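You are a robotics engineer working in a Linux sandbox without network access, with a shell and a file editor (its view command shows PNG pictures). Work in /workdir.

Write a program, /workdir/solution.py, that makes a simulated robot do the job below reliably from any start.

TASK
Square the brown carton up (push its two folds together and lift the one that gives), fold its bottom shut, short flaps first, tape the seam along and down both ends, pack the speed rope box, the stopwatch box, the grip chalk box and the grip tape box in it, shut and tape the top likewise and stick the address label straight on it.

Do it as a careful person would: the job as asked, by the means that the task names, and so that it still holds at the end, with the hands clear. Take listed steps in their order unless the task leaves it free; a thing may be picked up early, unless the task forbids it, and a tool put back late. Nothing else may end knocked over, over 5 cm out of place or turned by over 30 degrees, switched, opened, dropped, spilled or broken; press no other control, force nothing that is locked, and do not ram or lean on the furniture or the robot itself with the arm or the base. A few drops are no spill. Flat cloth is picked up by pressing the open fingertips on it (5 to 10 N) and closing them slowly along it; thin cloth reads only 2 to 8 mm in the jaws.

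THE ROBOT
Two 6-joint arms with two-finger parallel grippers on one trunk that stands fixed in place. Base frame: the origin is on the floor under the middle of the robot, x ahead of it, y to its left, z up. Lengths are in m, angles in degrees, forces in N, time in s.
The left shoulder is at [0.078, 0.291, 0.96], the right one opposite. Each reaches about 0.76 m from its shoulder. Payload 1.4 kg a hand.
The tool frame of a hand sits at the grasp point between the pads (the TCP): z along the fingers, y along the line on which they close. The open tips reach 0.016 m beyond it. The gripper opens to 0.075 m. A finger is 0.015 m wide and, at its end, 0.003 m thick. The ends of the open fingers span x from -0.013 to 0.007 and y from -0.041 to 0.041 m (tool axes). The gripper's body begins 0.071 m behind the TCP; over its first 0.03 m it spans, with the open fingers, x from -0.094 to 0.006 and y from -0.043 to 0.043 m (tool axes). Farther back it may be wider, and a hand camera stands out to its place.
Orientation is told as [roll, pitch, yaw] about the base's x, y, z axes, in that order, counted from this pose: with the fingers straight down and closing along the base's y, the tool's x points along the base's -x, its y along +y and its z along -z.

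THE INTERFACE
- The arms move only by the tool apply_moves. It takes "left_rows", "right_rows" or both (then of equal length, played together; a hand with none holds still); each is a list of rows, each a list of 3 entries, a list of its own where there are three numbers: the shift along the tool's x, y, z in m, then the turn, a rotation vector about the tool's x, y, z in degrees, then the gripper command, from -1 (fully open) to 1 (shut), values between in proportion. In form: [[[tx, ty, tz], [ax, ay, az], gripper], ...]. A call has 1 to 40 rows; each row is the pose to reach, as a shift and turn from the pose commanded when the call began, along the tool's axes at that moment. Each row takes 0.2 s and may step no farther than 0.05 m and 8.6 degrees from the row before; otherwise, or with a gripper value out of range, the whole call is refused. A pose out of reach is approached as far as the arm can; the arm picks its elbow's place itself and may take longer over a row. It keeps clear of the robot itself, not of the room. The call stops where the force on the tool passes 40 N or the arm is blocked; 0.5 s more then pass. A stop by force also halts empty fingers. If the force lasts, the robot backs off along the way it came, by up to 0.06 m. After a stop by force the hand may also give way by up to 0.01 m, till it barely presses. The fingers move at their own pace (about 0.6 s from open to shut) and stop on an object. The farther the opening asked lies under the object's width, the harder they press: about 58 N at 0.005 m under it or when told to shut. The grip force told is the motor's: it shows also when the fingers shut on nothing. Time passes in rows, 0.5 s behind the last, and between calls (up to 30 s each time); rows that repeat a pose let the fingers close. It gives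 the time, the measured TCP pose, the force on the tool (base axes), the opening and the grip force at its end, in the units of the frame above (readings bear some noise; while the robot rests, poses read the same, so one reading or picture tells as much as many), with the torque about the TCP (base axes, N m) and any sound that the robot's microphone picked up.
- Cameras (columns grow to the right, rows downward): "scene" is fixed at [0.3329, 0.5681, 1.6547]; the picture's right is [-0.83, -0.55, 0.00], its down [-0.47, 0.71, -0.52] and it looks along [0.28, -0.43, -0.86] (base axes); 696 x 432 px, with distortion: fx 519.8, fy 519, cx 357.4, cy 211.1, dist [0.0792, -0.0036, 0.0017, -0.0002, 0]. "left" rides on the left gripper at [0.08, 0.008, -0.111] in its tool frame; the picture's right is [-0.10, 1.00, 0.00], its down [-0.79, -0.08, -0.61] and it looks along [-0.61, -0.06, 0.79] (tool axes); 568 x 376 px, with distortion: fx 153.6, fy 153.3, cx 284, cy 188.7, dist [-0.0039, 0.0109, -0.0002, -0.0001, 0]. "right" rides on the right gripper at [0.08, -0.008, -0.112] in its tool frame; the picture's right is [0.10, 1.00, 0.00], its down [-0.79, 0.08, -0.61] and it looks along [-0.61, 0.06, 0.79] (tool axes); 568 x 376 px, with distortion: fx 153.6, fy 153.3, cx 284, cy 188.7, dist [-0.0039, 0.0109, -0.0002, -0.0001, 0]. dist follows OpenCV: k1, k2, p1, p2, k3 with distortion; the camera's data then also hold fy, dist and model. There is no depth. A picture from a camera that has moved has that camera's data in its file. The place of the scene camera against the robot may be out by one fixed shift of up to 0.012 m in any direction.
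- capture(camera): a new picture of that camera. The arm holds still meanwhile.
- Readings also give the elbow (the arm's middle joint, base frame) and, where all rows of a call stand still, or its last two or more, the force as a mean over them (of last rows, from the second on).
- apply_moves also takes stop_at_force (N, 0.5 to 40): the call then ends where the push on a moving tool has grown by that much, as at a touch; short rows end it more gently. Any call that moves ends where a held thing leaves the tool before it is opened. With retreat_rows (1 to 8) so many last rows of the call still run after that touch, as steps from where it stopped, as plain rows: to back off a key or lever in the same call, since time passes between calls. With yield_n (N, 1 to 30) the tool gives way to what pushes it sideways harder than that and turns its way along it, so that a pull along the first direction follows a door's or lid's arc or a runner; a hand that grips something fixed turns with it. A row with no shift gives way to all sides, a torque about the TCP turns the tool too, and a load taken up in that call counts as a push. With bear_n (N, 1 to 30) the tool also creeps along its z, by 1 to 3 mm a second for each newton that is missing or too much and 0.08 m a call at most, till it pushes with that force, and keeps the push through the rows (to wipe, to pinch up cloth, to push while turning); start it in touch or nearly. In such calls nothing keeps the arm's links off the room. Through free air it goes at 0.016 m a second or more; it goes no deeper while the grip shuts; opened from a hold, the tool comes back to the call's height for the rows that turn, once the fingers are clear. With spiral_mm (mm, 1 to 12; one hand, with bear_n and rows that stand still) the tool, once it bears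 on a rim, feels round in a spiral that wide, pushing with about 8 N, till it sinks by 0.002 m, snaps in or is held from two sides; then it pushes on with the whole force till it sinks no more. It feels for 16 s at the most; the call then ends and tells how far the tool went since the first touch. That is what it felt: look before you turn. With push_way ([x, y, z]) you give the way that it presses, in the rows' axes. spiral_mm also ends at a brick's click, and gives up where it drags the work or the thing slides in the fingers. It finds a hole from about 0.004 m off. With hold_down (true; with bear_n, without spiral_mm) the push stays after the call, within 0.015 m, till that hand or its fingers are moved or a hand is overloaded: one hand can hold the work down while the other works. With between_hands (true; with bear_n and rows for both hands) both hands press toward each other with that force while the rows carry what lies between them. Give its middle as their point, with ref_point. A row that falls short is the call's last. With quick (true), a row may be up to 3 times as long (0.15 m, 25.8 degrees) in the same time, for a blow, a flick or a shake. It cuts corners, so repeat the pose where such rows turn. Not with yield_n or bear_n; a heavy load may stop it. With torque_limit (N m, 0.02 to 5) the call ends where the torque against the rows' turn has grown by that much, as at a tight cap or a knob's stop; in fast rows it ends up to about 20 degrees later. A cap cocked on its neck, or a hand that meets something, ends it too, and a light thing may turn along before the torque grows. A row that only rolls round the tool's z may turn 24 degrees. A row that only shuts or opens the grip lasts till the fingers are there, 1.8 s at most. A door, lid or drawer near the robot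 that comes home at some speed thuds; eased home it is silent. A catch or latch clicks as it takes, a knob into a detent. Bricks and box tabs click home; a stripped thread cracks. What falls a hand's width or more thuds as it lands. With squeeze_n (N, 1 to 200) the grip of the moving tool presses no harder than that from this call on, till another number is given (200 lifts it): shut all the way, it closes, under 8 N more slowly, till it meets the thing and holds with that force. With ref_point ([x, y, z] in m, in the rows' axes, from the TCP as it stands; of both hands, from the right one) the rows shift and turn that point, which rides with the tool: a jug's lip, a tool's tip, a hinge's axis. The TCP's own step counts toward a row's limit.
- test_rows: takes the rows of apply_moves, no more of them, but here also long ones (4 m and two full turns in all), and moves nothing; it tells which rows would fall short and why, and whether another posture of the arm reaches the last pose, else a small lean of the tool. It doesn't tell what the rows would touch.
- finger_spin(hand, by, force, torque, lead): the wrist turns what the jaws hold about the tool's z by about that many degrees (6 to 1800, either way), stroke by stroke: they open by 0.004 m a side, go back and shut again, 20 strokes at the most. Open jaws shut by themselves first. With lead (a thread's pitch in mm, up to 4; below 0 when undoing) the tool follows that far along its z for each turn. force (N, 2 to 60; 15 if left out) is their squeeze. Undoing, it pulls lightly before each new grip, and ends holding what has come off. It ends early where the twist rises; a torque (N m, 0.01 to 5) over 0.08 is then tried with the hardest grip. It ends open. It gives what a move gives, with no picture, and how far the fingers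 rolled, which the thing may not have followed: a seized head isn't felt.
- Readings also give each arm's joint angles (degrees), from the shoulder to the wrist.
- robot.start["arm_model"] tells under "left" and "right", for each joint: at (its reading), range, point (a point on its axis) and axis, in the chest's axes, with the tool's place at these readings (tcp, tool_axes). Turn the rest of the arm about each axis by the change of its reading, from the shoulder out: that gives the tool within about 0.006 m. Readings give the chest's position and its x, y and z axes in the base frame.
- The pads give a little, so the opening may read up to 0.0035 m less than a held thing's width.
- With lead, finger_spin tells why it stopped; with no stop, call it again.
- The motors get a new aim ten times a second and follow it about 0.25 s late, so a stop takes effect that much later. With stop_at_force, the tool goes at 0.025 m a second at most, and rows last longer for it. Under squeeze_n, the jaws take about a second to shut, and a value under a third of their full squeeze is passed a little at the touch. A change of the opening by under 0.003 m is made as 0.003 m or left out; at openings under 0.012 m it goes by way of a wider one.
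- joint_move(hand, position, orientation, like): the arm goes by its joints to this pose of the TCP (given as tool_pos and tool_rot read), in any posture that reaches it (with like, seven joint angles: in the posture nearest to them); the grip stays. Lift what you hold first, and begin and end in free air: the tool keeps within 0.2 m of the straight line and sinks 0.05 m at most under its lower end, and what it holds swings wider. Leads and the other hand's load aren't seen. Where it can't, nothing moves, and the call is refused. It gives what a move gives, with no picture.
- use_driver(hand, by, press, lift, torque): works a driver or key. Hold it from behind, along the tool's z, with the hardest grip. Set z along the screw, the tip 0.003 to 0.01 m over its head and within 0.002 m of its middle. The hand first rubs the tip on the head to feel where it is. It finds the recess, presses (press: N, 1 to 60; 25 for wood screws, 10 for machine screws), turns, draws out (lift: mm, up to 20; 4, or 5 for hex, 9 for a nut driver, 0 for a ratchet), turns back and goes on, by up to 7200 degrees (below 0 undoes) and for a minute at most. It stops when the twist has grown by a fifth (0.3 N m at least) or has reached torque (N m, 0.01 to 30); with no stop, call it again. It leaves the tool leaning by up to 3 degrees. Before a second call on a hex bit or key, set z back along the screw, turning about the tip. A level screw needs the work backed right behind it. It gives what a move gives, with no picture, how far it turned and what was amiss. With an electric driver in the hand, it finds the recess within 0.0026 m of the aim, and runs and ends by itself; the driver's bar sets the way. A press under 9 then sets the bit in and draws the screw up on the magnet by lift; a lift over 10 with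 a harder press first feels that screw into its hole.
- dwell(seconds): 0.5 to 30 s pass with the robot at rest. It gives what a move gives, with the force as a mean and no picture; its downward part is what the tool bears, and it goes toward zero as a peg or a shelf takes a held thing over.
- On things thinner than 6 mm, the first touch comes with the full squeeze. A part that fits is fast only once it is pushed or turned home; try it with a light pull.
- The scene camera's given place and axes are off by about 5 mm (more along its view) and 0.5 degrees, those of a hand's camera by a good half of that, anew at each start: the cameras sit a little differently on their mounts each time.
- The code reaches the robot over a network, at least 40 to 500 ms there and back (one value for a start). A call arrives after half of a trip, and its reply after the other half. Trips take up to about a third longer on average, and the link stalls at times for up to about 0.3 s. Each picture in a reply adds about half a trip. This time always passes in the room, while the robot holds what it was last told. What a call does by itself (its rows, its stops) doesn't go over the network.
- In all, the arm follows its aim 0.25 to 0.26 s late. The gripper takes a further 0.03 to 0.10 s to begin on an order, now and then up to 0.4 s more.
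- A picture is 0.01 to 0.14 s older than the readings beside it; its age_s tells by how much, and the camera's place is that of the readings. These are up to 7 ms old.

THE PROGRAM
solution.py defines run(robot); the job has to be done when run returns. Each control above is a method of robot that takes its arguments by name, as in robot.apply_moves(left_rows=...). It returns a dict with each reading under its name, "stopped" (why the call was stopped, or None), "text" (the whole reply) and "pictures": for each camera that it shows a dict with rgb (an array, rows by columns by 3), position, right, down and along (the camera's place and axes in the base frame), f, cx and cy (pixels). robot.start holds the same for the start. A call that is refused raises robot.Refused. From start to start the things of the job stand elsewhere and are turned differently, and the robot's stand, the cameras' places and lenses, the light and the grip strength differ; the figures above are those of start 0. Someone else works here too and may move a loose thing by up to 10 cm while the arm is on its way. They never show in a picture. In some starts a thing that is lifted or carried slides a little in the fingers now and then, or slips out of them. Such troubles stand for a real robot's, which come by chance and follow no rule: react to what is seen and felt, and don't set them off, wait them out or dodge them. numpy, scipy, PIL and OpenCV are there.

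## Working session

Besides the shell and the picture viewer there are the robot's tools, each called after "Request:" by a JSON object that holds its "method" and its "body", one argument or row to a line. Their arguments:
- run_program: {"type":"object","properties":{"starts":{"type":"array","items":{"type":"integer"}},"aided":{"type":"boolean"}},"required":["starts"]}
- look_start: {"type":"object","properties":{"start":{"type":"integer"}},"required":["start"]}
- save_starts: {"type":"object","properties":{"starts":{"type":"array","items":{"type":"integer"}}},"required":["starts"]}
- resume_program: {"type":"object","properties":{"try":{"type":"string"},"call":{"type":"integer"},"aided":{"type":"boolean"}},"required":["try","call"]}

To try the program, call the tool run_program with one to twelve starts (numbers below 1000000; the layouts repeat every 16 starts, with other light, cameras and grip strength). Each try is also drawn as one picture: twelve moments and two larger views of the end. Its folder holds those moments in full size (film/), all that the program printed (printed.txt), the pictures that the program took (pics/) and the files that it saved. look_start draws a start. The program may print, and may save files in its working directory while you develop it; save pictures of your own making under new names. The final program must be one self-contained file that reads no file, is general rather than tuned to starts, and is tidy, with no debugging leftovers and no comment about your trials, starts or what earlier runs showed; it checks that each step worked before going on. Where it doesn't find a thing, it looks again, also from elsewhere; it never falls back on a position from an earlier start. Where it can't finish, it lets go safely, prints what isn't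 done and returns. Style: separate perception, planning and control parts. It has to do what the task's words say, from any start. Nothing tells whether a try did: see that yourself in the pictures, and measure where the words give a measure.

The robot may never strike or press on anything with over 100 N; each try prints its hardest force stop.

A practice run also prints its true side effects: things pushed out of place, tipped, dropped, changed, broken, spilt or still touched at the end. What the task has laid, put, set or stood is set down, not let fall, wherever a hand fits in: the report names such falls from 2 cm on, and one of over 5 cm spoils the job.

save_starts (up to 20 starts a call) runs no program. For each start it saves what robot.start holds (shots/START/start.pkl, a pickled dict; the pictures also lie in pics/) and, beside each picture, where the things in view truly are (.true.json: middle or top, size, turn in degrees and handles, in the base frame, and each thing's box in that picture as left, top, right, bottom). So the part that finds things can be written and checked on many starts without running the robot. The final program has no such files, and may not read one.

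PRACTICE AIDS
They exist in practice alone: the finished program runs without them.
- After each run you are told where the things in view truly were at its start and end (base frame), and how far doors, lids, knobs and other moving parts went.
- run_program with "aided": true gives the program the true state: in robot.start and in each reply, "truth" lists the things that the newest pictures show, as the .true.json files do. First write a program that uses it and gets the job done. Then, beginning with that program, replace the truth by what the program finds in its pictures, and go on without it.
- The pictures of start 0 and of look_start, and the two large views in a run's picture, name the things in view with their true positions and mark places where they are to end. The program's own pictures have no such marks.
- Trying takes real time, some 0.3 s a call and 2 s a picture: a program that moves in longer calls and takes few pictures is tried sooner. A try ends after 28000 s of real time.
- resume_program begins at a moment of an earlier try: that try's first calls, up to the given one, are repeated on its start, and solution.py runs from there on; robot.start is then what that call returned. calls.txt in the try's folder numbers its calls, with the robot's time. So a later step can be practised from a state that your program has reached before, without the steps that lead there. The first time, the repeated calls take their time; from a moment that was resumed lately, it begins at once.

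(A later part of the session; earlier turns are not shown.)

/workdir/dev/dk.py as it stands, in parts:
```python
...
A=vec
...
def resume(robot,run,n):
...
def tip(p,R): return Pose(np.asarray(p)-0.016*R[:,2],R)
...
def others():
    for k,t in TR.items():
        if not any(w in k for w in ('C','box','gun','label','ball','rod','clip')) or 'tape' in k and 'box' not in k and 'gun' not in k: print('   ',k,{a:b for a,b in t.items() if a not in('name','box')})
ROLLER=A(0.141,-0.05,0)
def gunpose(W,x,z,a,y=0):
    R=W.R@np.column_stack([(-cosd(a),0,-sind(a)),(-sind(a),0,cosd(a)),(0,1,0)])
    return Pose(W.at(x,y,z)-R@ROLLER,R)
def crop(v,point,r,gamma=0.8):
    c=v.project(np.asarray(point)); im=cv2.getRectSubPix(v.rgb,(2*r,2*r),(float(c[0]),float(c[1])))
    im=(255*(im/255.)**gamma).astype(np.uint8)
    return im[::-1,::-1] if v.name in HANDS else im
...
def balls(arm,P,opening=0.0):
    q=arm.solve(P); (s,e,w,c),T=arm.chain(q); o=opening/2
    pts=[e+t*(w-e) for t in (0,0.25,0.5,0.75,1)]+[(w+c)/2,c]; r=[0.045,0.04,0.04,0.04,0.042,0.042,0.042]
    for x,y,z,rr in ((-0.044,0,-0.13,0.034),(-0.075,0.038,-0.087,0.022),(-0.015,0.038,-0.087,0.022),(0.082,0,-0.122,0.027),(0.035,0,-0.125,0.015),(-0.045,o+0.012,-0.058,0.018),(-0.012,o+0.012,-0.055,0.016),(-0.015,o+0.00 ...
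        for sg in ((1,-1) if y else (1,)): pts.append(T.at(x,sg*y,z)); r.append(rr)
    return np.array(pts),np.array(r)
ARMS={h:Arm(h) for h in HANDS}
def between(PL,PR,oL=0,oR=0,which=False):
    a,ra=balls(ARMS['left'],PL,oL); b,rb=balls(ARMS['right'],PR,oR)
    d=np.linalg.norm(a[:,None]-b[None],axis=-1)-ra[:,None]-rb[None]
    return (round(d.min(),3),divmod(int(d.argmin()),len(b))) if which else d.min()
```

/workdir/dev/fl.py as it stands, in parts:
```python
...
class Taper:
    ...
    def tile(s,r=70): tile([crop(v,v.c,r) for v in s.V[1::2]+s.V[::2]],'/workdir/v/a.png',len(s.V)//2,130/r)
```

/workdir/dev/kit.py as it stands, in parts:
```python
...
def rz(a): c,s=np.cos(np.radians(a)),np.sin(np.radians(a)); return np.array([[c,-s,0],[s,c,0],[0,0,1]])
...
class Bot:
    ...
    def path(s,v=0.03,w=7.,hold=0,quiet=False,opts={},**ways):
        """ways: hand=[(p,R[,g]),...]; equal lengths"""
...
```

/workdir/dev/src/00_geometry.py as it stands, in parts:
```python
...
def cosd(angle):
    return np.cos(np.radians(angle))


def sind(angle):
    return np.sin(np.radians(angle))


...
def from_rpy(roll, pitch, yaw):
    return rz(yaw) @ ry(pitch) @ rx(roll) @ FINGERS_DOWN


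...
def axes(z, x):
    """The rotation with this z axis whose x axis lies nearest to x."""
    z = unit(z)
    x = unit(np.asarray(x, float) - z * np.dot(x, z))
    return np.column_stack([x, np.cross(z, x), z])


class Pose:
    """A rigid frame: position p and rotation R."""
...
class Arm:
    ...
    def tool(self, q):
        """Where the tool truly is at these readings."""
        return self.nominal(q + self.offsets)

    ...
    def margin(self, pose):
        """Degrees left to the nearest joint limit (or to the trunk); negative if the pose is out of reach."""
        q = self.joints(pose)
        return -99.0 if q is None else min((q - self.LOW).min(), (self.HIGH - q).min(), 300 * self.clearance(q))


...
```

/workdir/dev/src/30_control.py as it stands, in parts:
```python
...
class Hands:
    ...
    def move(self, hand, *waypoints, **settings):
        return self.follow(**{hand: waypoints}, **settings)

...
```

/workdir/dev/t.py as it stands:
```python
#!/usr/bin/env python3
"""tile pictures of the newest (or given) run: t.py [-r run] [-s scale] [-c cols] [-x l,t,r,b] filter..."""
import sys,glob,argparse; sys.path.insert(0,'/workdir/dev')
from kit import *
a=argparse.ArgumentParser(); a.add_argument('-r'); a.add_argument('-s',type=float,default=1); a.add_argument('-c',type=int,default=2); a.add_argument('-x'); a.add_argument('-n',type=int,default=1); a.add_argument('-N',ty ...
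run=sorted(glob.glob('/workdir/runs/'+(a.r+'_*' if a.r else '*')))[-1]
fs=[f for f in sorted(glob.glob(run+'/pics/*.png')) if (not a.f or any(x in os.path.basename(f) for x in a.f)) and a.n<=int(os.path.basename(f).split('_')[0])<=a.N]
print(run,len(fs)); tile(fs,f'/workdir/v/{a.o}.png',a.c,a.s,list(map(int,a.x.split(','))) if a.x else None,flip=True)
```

View /workdir/v/a.png

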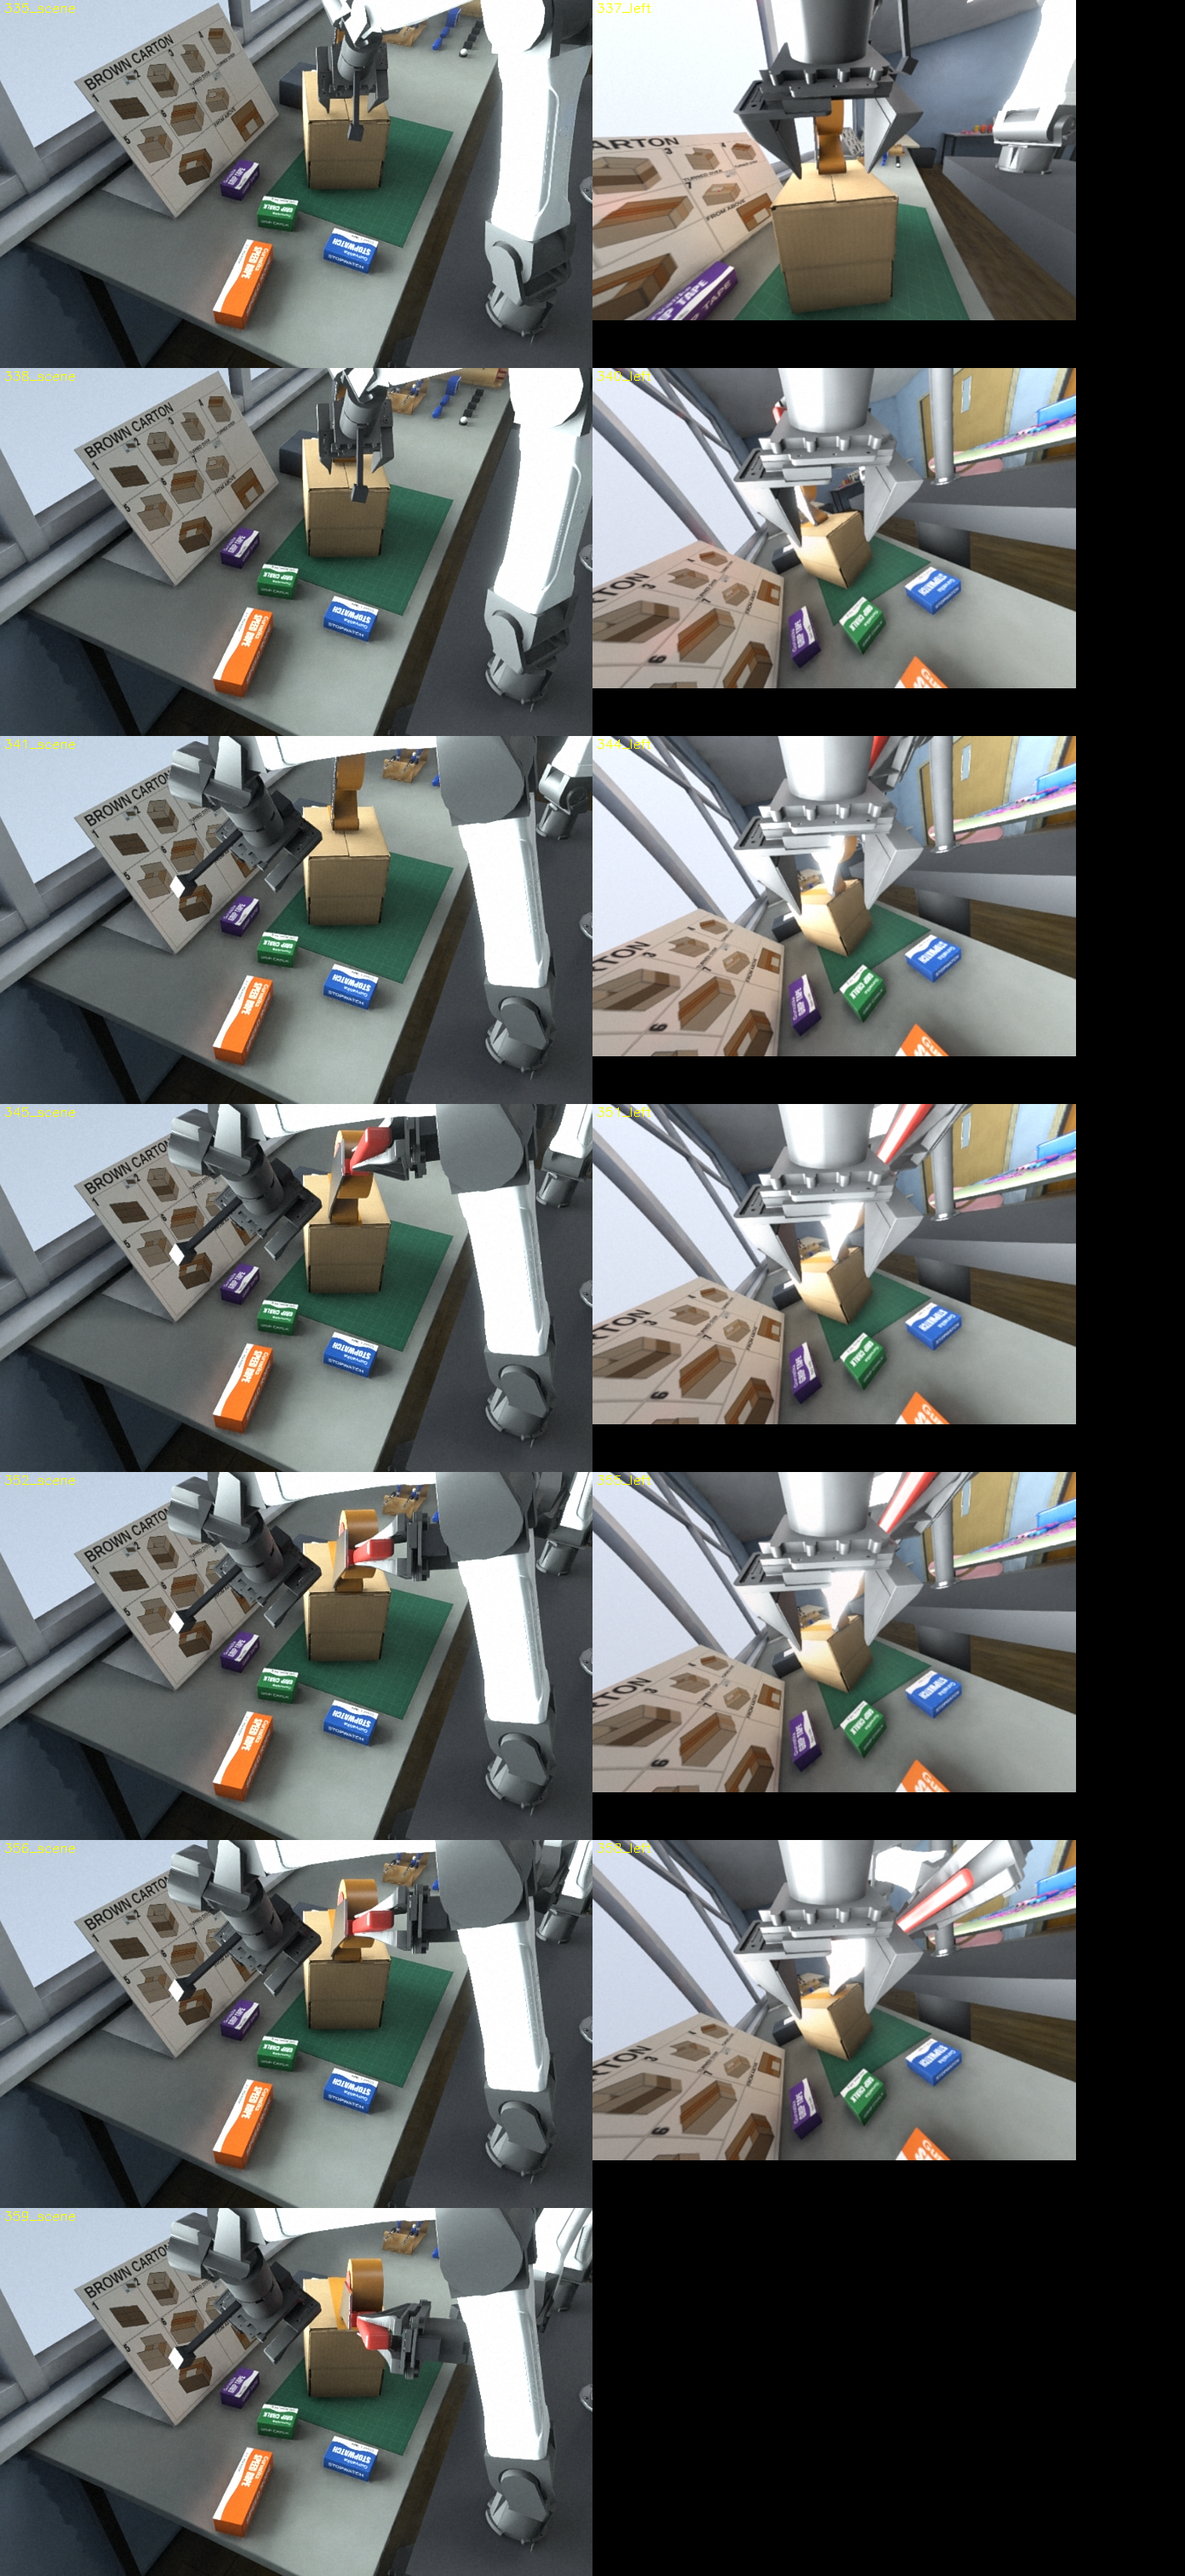

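```bash
cd /workdir
python3 - <<'EOF'
s=open('/workdir/dev/dk.py').read()
s=s.replace("    return np.array(pts),np.array(r)\nARMS","    pts+=[s+t*(e-s) for t in (0,0.33,0.66,1)]; r+=[0.085]*4\n    return np.array(pts),np.array(r)\nARMS")
open('/workdir/dev/dk.py','w').write(s)
EOF
cat > dev/an18.py <<'EOF'
import sys; sys.path.insert(0,'/workdir/dev')
from fl import *
import itertools
arm=ARMS['right']; LH=ARMS['left'].tool(A(-10,25,80,40,70,0))
res={}
for name,g in [((rev,p,gx),Pose(A(gx,-0.017,-0.006),from_rpy(0,p,180*rev))) for rev,ps in ((1,(-20,0,20,35)),(0,(-30,0,20))) for p in ps for gx in (-0.05,)]:
  for y,hd in itertools.product((-0.06,-0.11,-0.16),(105,120,135,150,165,180)):
    out=[]
    for x in (0.44,0.48,0.52):
      m=99
      for top in (0.896,0.821):
        W=Pose((x,y,top),rz(hd))
        for px,pz,As in ((-0.115,-0.05,(95,110,125)),(-0.115,0.024,(95,110)),(0,0.012,(60,80)),(0.12,0.02,(35,20)),(0.115,-0.05,(35,20)),(0.125,-0.055,(60,))):
            m=min(m,max(arm.margin(gunpose(W,px,pz,a)@g) for a in As))
      out.append(round(m))
    res[name,y,hd]=out
for k,v in sorted(res.items(),key=lambda kv:-min(kv[1][1:]))[:28]:
    W=Pose((0.48,k[1],0.896),rz(k[2])); g=Pose(A(k[0][2],-0.017,-0.006),from_rpy(0,k[0][1],180*k[0][0]))
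    print(k,v,round(min(between(LH,gunpose(W,0.12,z,35)@g) for z in (0.02,-0.05)),3))
EOF
python3 dev/an18.py
```

```text
((1, 20, -0.05), -0.16, 105) [20, 24, 28] 0.088
((1, 20, -0.05), -0.11, 105) [18, 22, 25] 0.047
((1, 35, -0.05), -0.11, 120) [11, 21, 24] 0.045
((1, 20, -0.05), -0.06, 120) [12, 20, 26] 0.03
((1, 20, -0.05), -0.11, 120) [12, 20, 25] 0.07
((1, 20, -0.05), -0.16, 120) [12, 20, 25] 0.111
((1, 35, -0.05), -0.16, 120) [11, 21, 17] 0.093
((1, 0, -0.05), -0.06, 105) [9, 16, 22] 0.043
((1, 0, -0.05), -0.11, 105) [8, 15, 21] 0.085
((1, 0, -0.05), -0.16, 105) [8, 15, 21] 0.13
((1, 20, -0.05), -0.06, 135) [2, 9, 18] 0.058
((1, 20, -0.05), -0.11, 135) [2, 9, 18] 0.106
((1, 20, -0.05), -0.16, 135) [2, 9, 17] 0.155
((1, 35, -0.05), -0.06, 120) [11, 14, 9] -0.002
((1, 0, -0.05), -0.06, 120) [1, 6, 12] 0.052
((1, 0, -0.05), -0.11, 120) [1, 5, 12] 0.093
((1, 0, -0.05), -0.16, 120) [1, 4, 7] 0.137
((1, 0, -0.05), -0.06, 135) [-2, 1, 6] 0.092
((1, 0, -0.05), -0.11, 135) [-5, -3, 0] 0.14
((1, 0, -0.05), -0.06, 150) [-12, -10, -7] 0.165
((1, 0, -0.05), -0.16, 135) [-14, -11, -8] 0.188
((1, -20, -0.05), -0.06, 120) [-20, -13, -9] 0.085
((1, -20, -0.05), -0.11, 120) [-25, -20, -15] 0.126
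((1, 0, -0.05), -0.11, 150) [-23, -20, -15] 0.215
((1, -20, -0.05), -0.16, 105) [-30, -22, -15] 0.153
((1, -20, -0.05), -0.06, 135) [-27, -23, -18] 0.125
((1, -20, -0.05), -0.11, 105) [-33, -24, -17] 0.117
((1, -20, -0.05), -0.06, 105) [-32, -25, -17] 0.087
```

```bash
cd /workdir && cat > dev/an19.py <<'EOF'
import sys; sys.path.insert(0,'/workdir/dev')
from fl import *
import itertools
GR=Pose(A(-0.055,-0.017,-0.006),from_rpy(0,20,180))
GB=np.array([(0.038+0.026*cosd(t),0.009+0.026*sind(t),0) for t in range(0,360,45)]+[(0.1,-0.03,0),(0.13,-0.035,0),(0.09,-0.01,0),(-0.06,-0.017,0),(-0.1,-0.017,0),(-0.14,-0.017,0)])
PATH=[(0,0.012,75),(0.05,0.012,60),(0.09,0.012,45),(0.122,0.02,35),(0.115,-0.05,32),(0.125,-0.055,60)]
def obst(W):
    P=[];R=[]
    for px,pz,a in PATH:
        G=gunpose(W,px,pz,a); p,r=balls(ARMS['right'],G@GR,0.02); P+=[p,G.at(GB)]; R+=[r,np.full(len(GB),0.032)]
    return np.vstack(P),np.concatenate(R)
for hd in (112,122,132):
  Ws=[Pose((x,-0.095,top),rz(hd)) for x in (0.45,0.50) for top in (0.896,0.821)]; O=[obst(W) for W in Ws]; res=[]
  for wx,az,b,sp in itertools.product((-0.06,0,0.06),(-110,-90,-70,-50,-30),(35,50,65),(0,90,180,270)):
    d=A(cosd(az),sind(az),0); R=axes(-sind(b)*d-cosd(b)*Z,-Z)@rz(sp); m=c=99
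    for W,(op,orr) in zip(Ws,O):
        P=W@tip(A(wx,-0.055,0),R); m=min(m,ARMS['left'].margin(P))
        if m<0: break
        p,r=balls(ARMS['left'],P,0); c=min(c,(np.linalg.norm(p[:,None]-op[None],axis=-1)-r[:,None]-orr[None]).min())
    if m>5: res.append((round(c*1e3),round(m),wx,az,b,sp))
  print(hd,[round(min(ARMS['right'].margin(gunpose(W,*p)@GR) for p in PATH)) for W in Ws],sorted(res)[::-1][:7])
EOF
python3 dev/an19.py
```

```text
112 [21, 18, 26, 26] [(-75, 25, 0.06, -30, 65, 0), (-83, 15, 0.06, -30, 50, 0), (-85, 11, 0.06, -30, 35, 180), (-90, 11, 0.06, -30, 50, 180), (-94, 7, 0.06, -30, 65, 180)]
122 [26, 10, 33, 19] [(-39, 31, 0.06, -30, 65, 0), (-40, 45, 0.06, -30, 50, 0), (-56, 29, 0.06, -30, 65, 270), (-67, 34, 0, -30, 65, 0), (-70, 34, 0.06, -30, 50, 270), (-82, 22, 0.06, -30, 35, 0), (-86, 14, 0, -30, 50, 0)]
132 [21, 2, 29, 12] [(-13, 40, 0.06, -30, 65, 0), (-15, 51, 0.06, -30, 50, 0), (-15, 36, 0.06, -30, 65, 270), (-24, 48, 0.06, -30, 50, 270), (-33, 6, 0.06, -50, 65, 180), (-35, 26, 0.06, -50, 65, 0), (-35, 25, 0.06, -50, 65, 270)]
```

```bash
cd /workdir && sed -i "s/if not any(w in k for w in ('C','box','gun','label','ball','rod','clip'))/if not any(w in k for w in ('C','box','gun','label','ball','rod','clip','leaflet'))/" dev/dk.py && cat > solution.py <<'EOF'
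import sys; sys.path.insert(0,'/workdir/dev')
from fl import *
def run(robot):
    H=resume(robot,'054',280)
    B=Pose((0.444,-0.047,0.846),rz(-61)); T=Taper(H,B,119); st=T.step; T.hold=0
    H.move('left',H.arms['left'].tool(A(-10,20,85,50,90,0)),H.arms['left'].tool(A(-80,35,60,60,150,0)),curved=True)
    st(0.05,0.012,60,(1,-5),False); st(0.085,0.012,45,(1,-5),False); st(0.095,0.012,40,(0,-1),False); st(0.125,0.02,35,look=False); st(0.135,-0.01,32); st(0.12,-0.015,30); st(0.11,-0.02,30); st(0.10,-0.055,30)
    st(0.10,-0.055,45); st(0.105,-0.06,60); st(0.11,-0.07,70); st(0.16,-0.07,60)
    tile([crop(v,v.c+A(0,0,0.02),60) for v in T.V[1::2]],'/workdir/v/a.png',4,2.2)
EOF
python3 dev/mock.py
```

```text
mock ok, calls 310 clock 546.6
```

Request:
{"method": "resume_program", "body": {
  "try": "054_start9",
  "call": 280,
  "aided": true
}}

```text
start 9: the program ran to its end; ended at 554 s after 30 calls; force stops 0; side effects: pp gun is still touched; picture: runs/055_start9/film.png
truly, at the start (base frame, m): brown carton middle [0.385, 0.005, 0.724], turned -90.0 degrees; speed rope box middle [0.447, 0.346, 0.738], turned 101.0 degrees; brown carton inside top [0.343, 0.005, 0.8], turned -90.0 degrees; stopwatch box middle [0.315, 0.2, 0.734], turned 3.0 degrees; grip chalk box middle [0.476, 0.181, 0.738], turned 15.0 degrees; grip tape box middle [0.598, 0.126, 0.737], turned -85.0 degrees; address label middle [0.586, -0.26, 0.795], turned -90.0 degrees; red tape gun middle [0.414, -0.426, 0.749], turned 10.0 degrees; brown carton left bottom flap middle [0.303, 0.03, 0.73], turned to 0.0 degrees (shut 90.0, open 0.0); brown carton left wall middle [0.385, 0.03, 0.73], turned to 2.0 degrees (shut 90.0, open 0.0); brown carton front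 bottom flap middle [0.299, 0.005, 0.724], turned to 0.0 degrees (shut 90.0, open 0.0); brown carton left top flap middle [0.467, 0.03, 0.73], turned to 0.0 degrees (shut 90.0, open 0.0); brown carton front top flap middle [0.471, 0.005, 0.724], turned to 0.0 degrees (shut 90.0, open 0.0); brown carton right bottom flap middle [0.303, -0.17, 0.726], turned to -0.0 degrees (shut 90.0, open 0.0); game ball middle [0.305, -0.715, 0.733], turned 90.0 degrees; brown carton right wall middle [0.385, -0.17, 0.726], turned to 2.0 degrees (shut 90.0, open 0.0)
truly, at the end (base frame, m): brown carton middle [0.392, -0.117, 0.846], turned -58.0 degrees; speed rope box middle [0.447, 0.346, 0.738], turned 101.0 degrees; stopwatch box middle [0.315, 0.2, 0.734], turned 3.0 degrees; grip chalk box middle [0.476, 0.181, 0.738], turned 15.0 degrees; grip tape box middle [0.598, 0.126, 0.737], turned -85.0 degrees; red tape gun middle [0.357, 0.107, 0.968], turned -61.0 degrees; brown carton left wall middle [0.405, 0.009, 0.846], turned to 88.6 degrees (shut 90.0, open 0.0); brown carton left bottom flap middle [0.425, -0.024, 0.89], turned to 90.0 degrees (shut 90.0, open 0.0); brown carton back bottom flap middle [0.492, -0.06, 0.894], turned to 90.2 degrees (shut 90.0, open 0.0); brown carton front bottom flap middle [0.425, -0.097, 0.894], turned to 90.3 degrees (shut 90.0, open 0.0); brown carton left top flap middle [0.405, 0.009, 0.764], turned to 0.0 degrees (shut 90.0, open 0.0); brown carton back wall middle [0.525, -0.04, 0.846], turned to 91.4 degrees (shut 90.0, open 0.0); brown carton back top flap middle [0.524, -0.04, 0.76], turned to 1.4 degrees (shut 90.0, open 0.0); brown carton front top flap middle [0.392, -0.117, 0.76], turned to -0.2 degrees (shut 90.0, open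 0.0)
truly, parts that move: brown carton left bottom flap turns from 90 (shut) to 0 (open) degrees: 0 at the start, 0 to 90.1 on the way, 90 at the end; brown carton left wall turns from 90 (shut) to 0 (open) degrees: 2 at the start, 2 to 88.6 on the way, 88.6 at the end; brown carton front bottom flap turns from 90 (shut) to 0 (open) degrees: 0 at the start, 0 to 90.3 on the way, 90.3 at the end; brown carton left top flap turns from 90 (shut) to 0 (open) degrees: 0 at the start, 0 to 0 on the way, 0 at the end; brown carton front top flap turns from 90 (shut) to 0 (open) degrees: 0 at the start, -0.9 to 0 on the way, -0.2 at the end; brown carton right bottom flap turns from 90 (shut) to 0 (open) degrees: -0 at the start, -0 to -0 on the way, -0 at the end; brown carton right wall turns from 90 (shut) to 0 (open) degrees: 2 at the start, 2 to 2 on the way, 2 at the end; brown carton back bottom flap turns from 90 (shut) to 0 (open) degrees: 90.3 at the start, 90.2 to 90.3 on the way, 90.2 at the end
   !! 282 apply_moves None ['heard: rip']
   !! 283 apply_moves None ['heard: rip, rip']
   !! 284 apply_moves None ['heard: rip']
#289 (0.135, -0.01, 32, (0, 0)) C[0.376, -0.085, 0.846] y-61 t90 wall 88.6 bot[b90 f90 l90 r90?] top[b2 f-0 l0 r0?]
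     roller by arm [134.  -0. -12.] gun true-arm [-8. -2. -1.] F [ 0.2  0.2 -0.6]
#292 (0.12, -0.015, 30, (0, 0)) C[0.377, -0.088, 0.846] y-60 t90? wall 88.6 bot[b90 f90 l90 r90?] top[b2 f-0 l0 r0?]
     roller by arm [119.  -0. -16.] gun true-arm [-4. -1. -0.] F [ 0.2  0.1 -0.6]
#295 (0.11, -0.02, 30, (0, 0)) C[0.381, -0.095, 0.846] y-59 t90 wall 88.6 bot[b90 f90 l90 r90?] top[b1 f-0 l0 r0?]
     roller by arm [112.  -2. -22.] gun true-arm [-5. -1. -1.] F [-0.3  0.4 -0.5]
#298 (0.1, -0.055, 30, (0, 0)) C[0.386, -0.107, 0.846] y-58 t90 wall 88.6 bot[b90 f90 l90 r90?] top[b1 f-0 l0 r0?]
     roller by arm [102.  -3. -57.] gun true-arm [-7. -1.  1.] F [-0.5  1.1 -0.8]
#301 (0.1, -0.055, 45, (0, 0)) C[0.388, -0.111, 0.846] y-59 t90 wall 88.6 bot[b90 f90 l90 r90?] top[b1 f-0 l0 r0?]
     roller by arm [ 98.   3. -57.] gun true-arm [-5.  1. -2.] F [ 0.3 -0.1  0.9]
#304 (0.105, -0.06, 60, (0, 0)) C[0.389, -0.111, 0.846] y-59 t90 wall 88.6 bot[b90 f90 l90 r90?] top[b1 f-0 l0 r0?]
     roller by arm [105.   2. -61.] gun true-arm [-4.  1. -2.] F [-0.1  0.7  0.7]
#307 (0.11, -0.07, 70, (0, 0)) C[0.392, -0.116, 0.846] y-59 t90 wall 88.6 bot[b90 f90 l90 r90?] top[b1 f-0 l0 r0?]
     roller by arm [120. -10. -64.] gun true-arm [-3.  1. -2.] F [-0.6  1.5 -0.8]
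   !! 308 apply_moves None ['heard: snap']
#310 (0.16, -0.07, 60, (0, 0)) C[0.392, -0.117, 0.846] y-58 t90 wall 88.6 bot[b90 f90 l90 r90?] top[b1 f-0 l0 r0?]
     roller by arm [154.   5. -73.] gun true-arm [-7. -1. -2.] F [ 0.3 -0.5  0.6]
```

View /workdir/v/a.png

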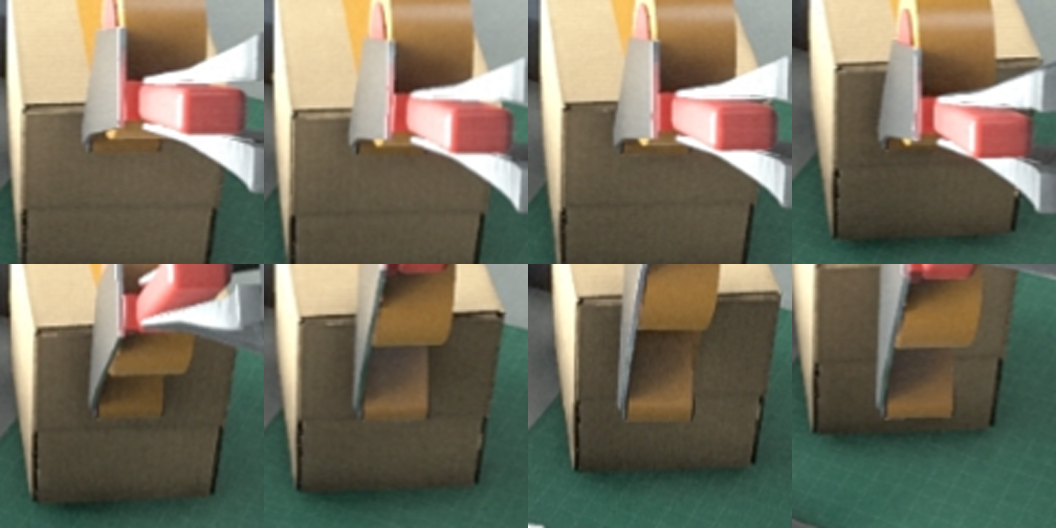

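```bash
cd /workdir; ls; ls dev dev/src; wc -l dev/*.py dev/src/*.py
```

```text
dev
pics
runs
shots
solution.py
start0
v
dev:
__pycache__
an1.py
an10.py
an11.py
an12.py
an13.py
an14.py
an15.py
an16.py
an17.py
an18.py
an19.py
an2.py
an3.py
an4.py
an5.py
an6.py
an7.py
an8.py
an9.py
cal
dk.py
e1.py
fl.py
kin0.py
kit.py
mock.py
p.sh
probeS.pkl
src
t.py

dev/src:
00_geometry.py
10_calibration.py
30_control.py
60_job.py
   27 dev/an1.py
   18 dev/an10.py
   30 dev/an11.py
   19 dev/an12.py
   18 dev/an13.py
   15 dev/an14.py
   35 dev/an15.py
   21 dev/an16.py
   32 dev/an17.py
   19 dev/an18.py
   21 dev/an19.py
   16 dev/an2.py
   68 dev/an3.py
   37 dev/an4.py
   14 dev/an5.py
   18 dev/an6.py
   20 dev/an7.py
   14 dev/an8.py
   25 dev/an9.py
  122 dev/dk.py
   45 dev/e1.py
   69 dev/fl.py
   17 dev/kin0.py
  134 dev/kit.py
   31 dev/mock.py
    8 dev/t.py
  243 dev/src/00_geometry.py
   98 dev/src/10_calibration.py
  181 dev/src/30_control.py
   22 dev/src/60_job.py
 1437 total
```

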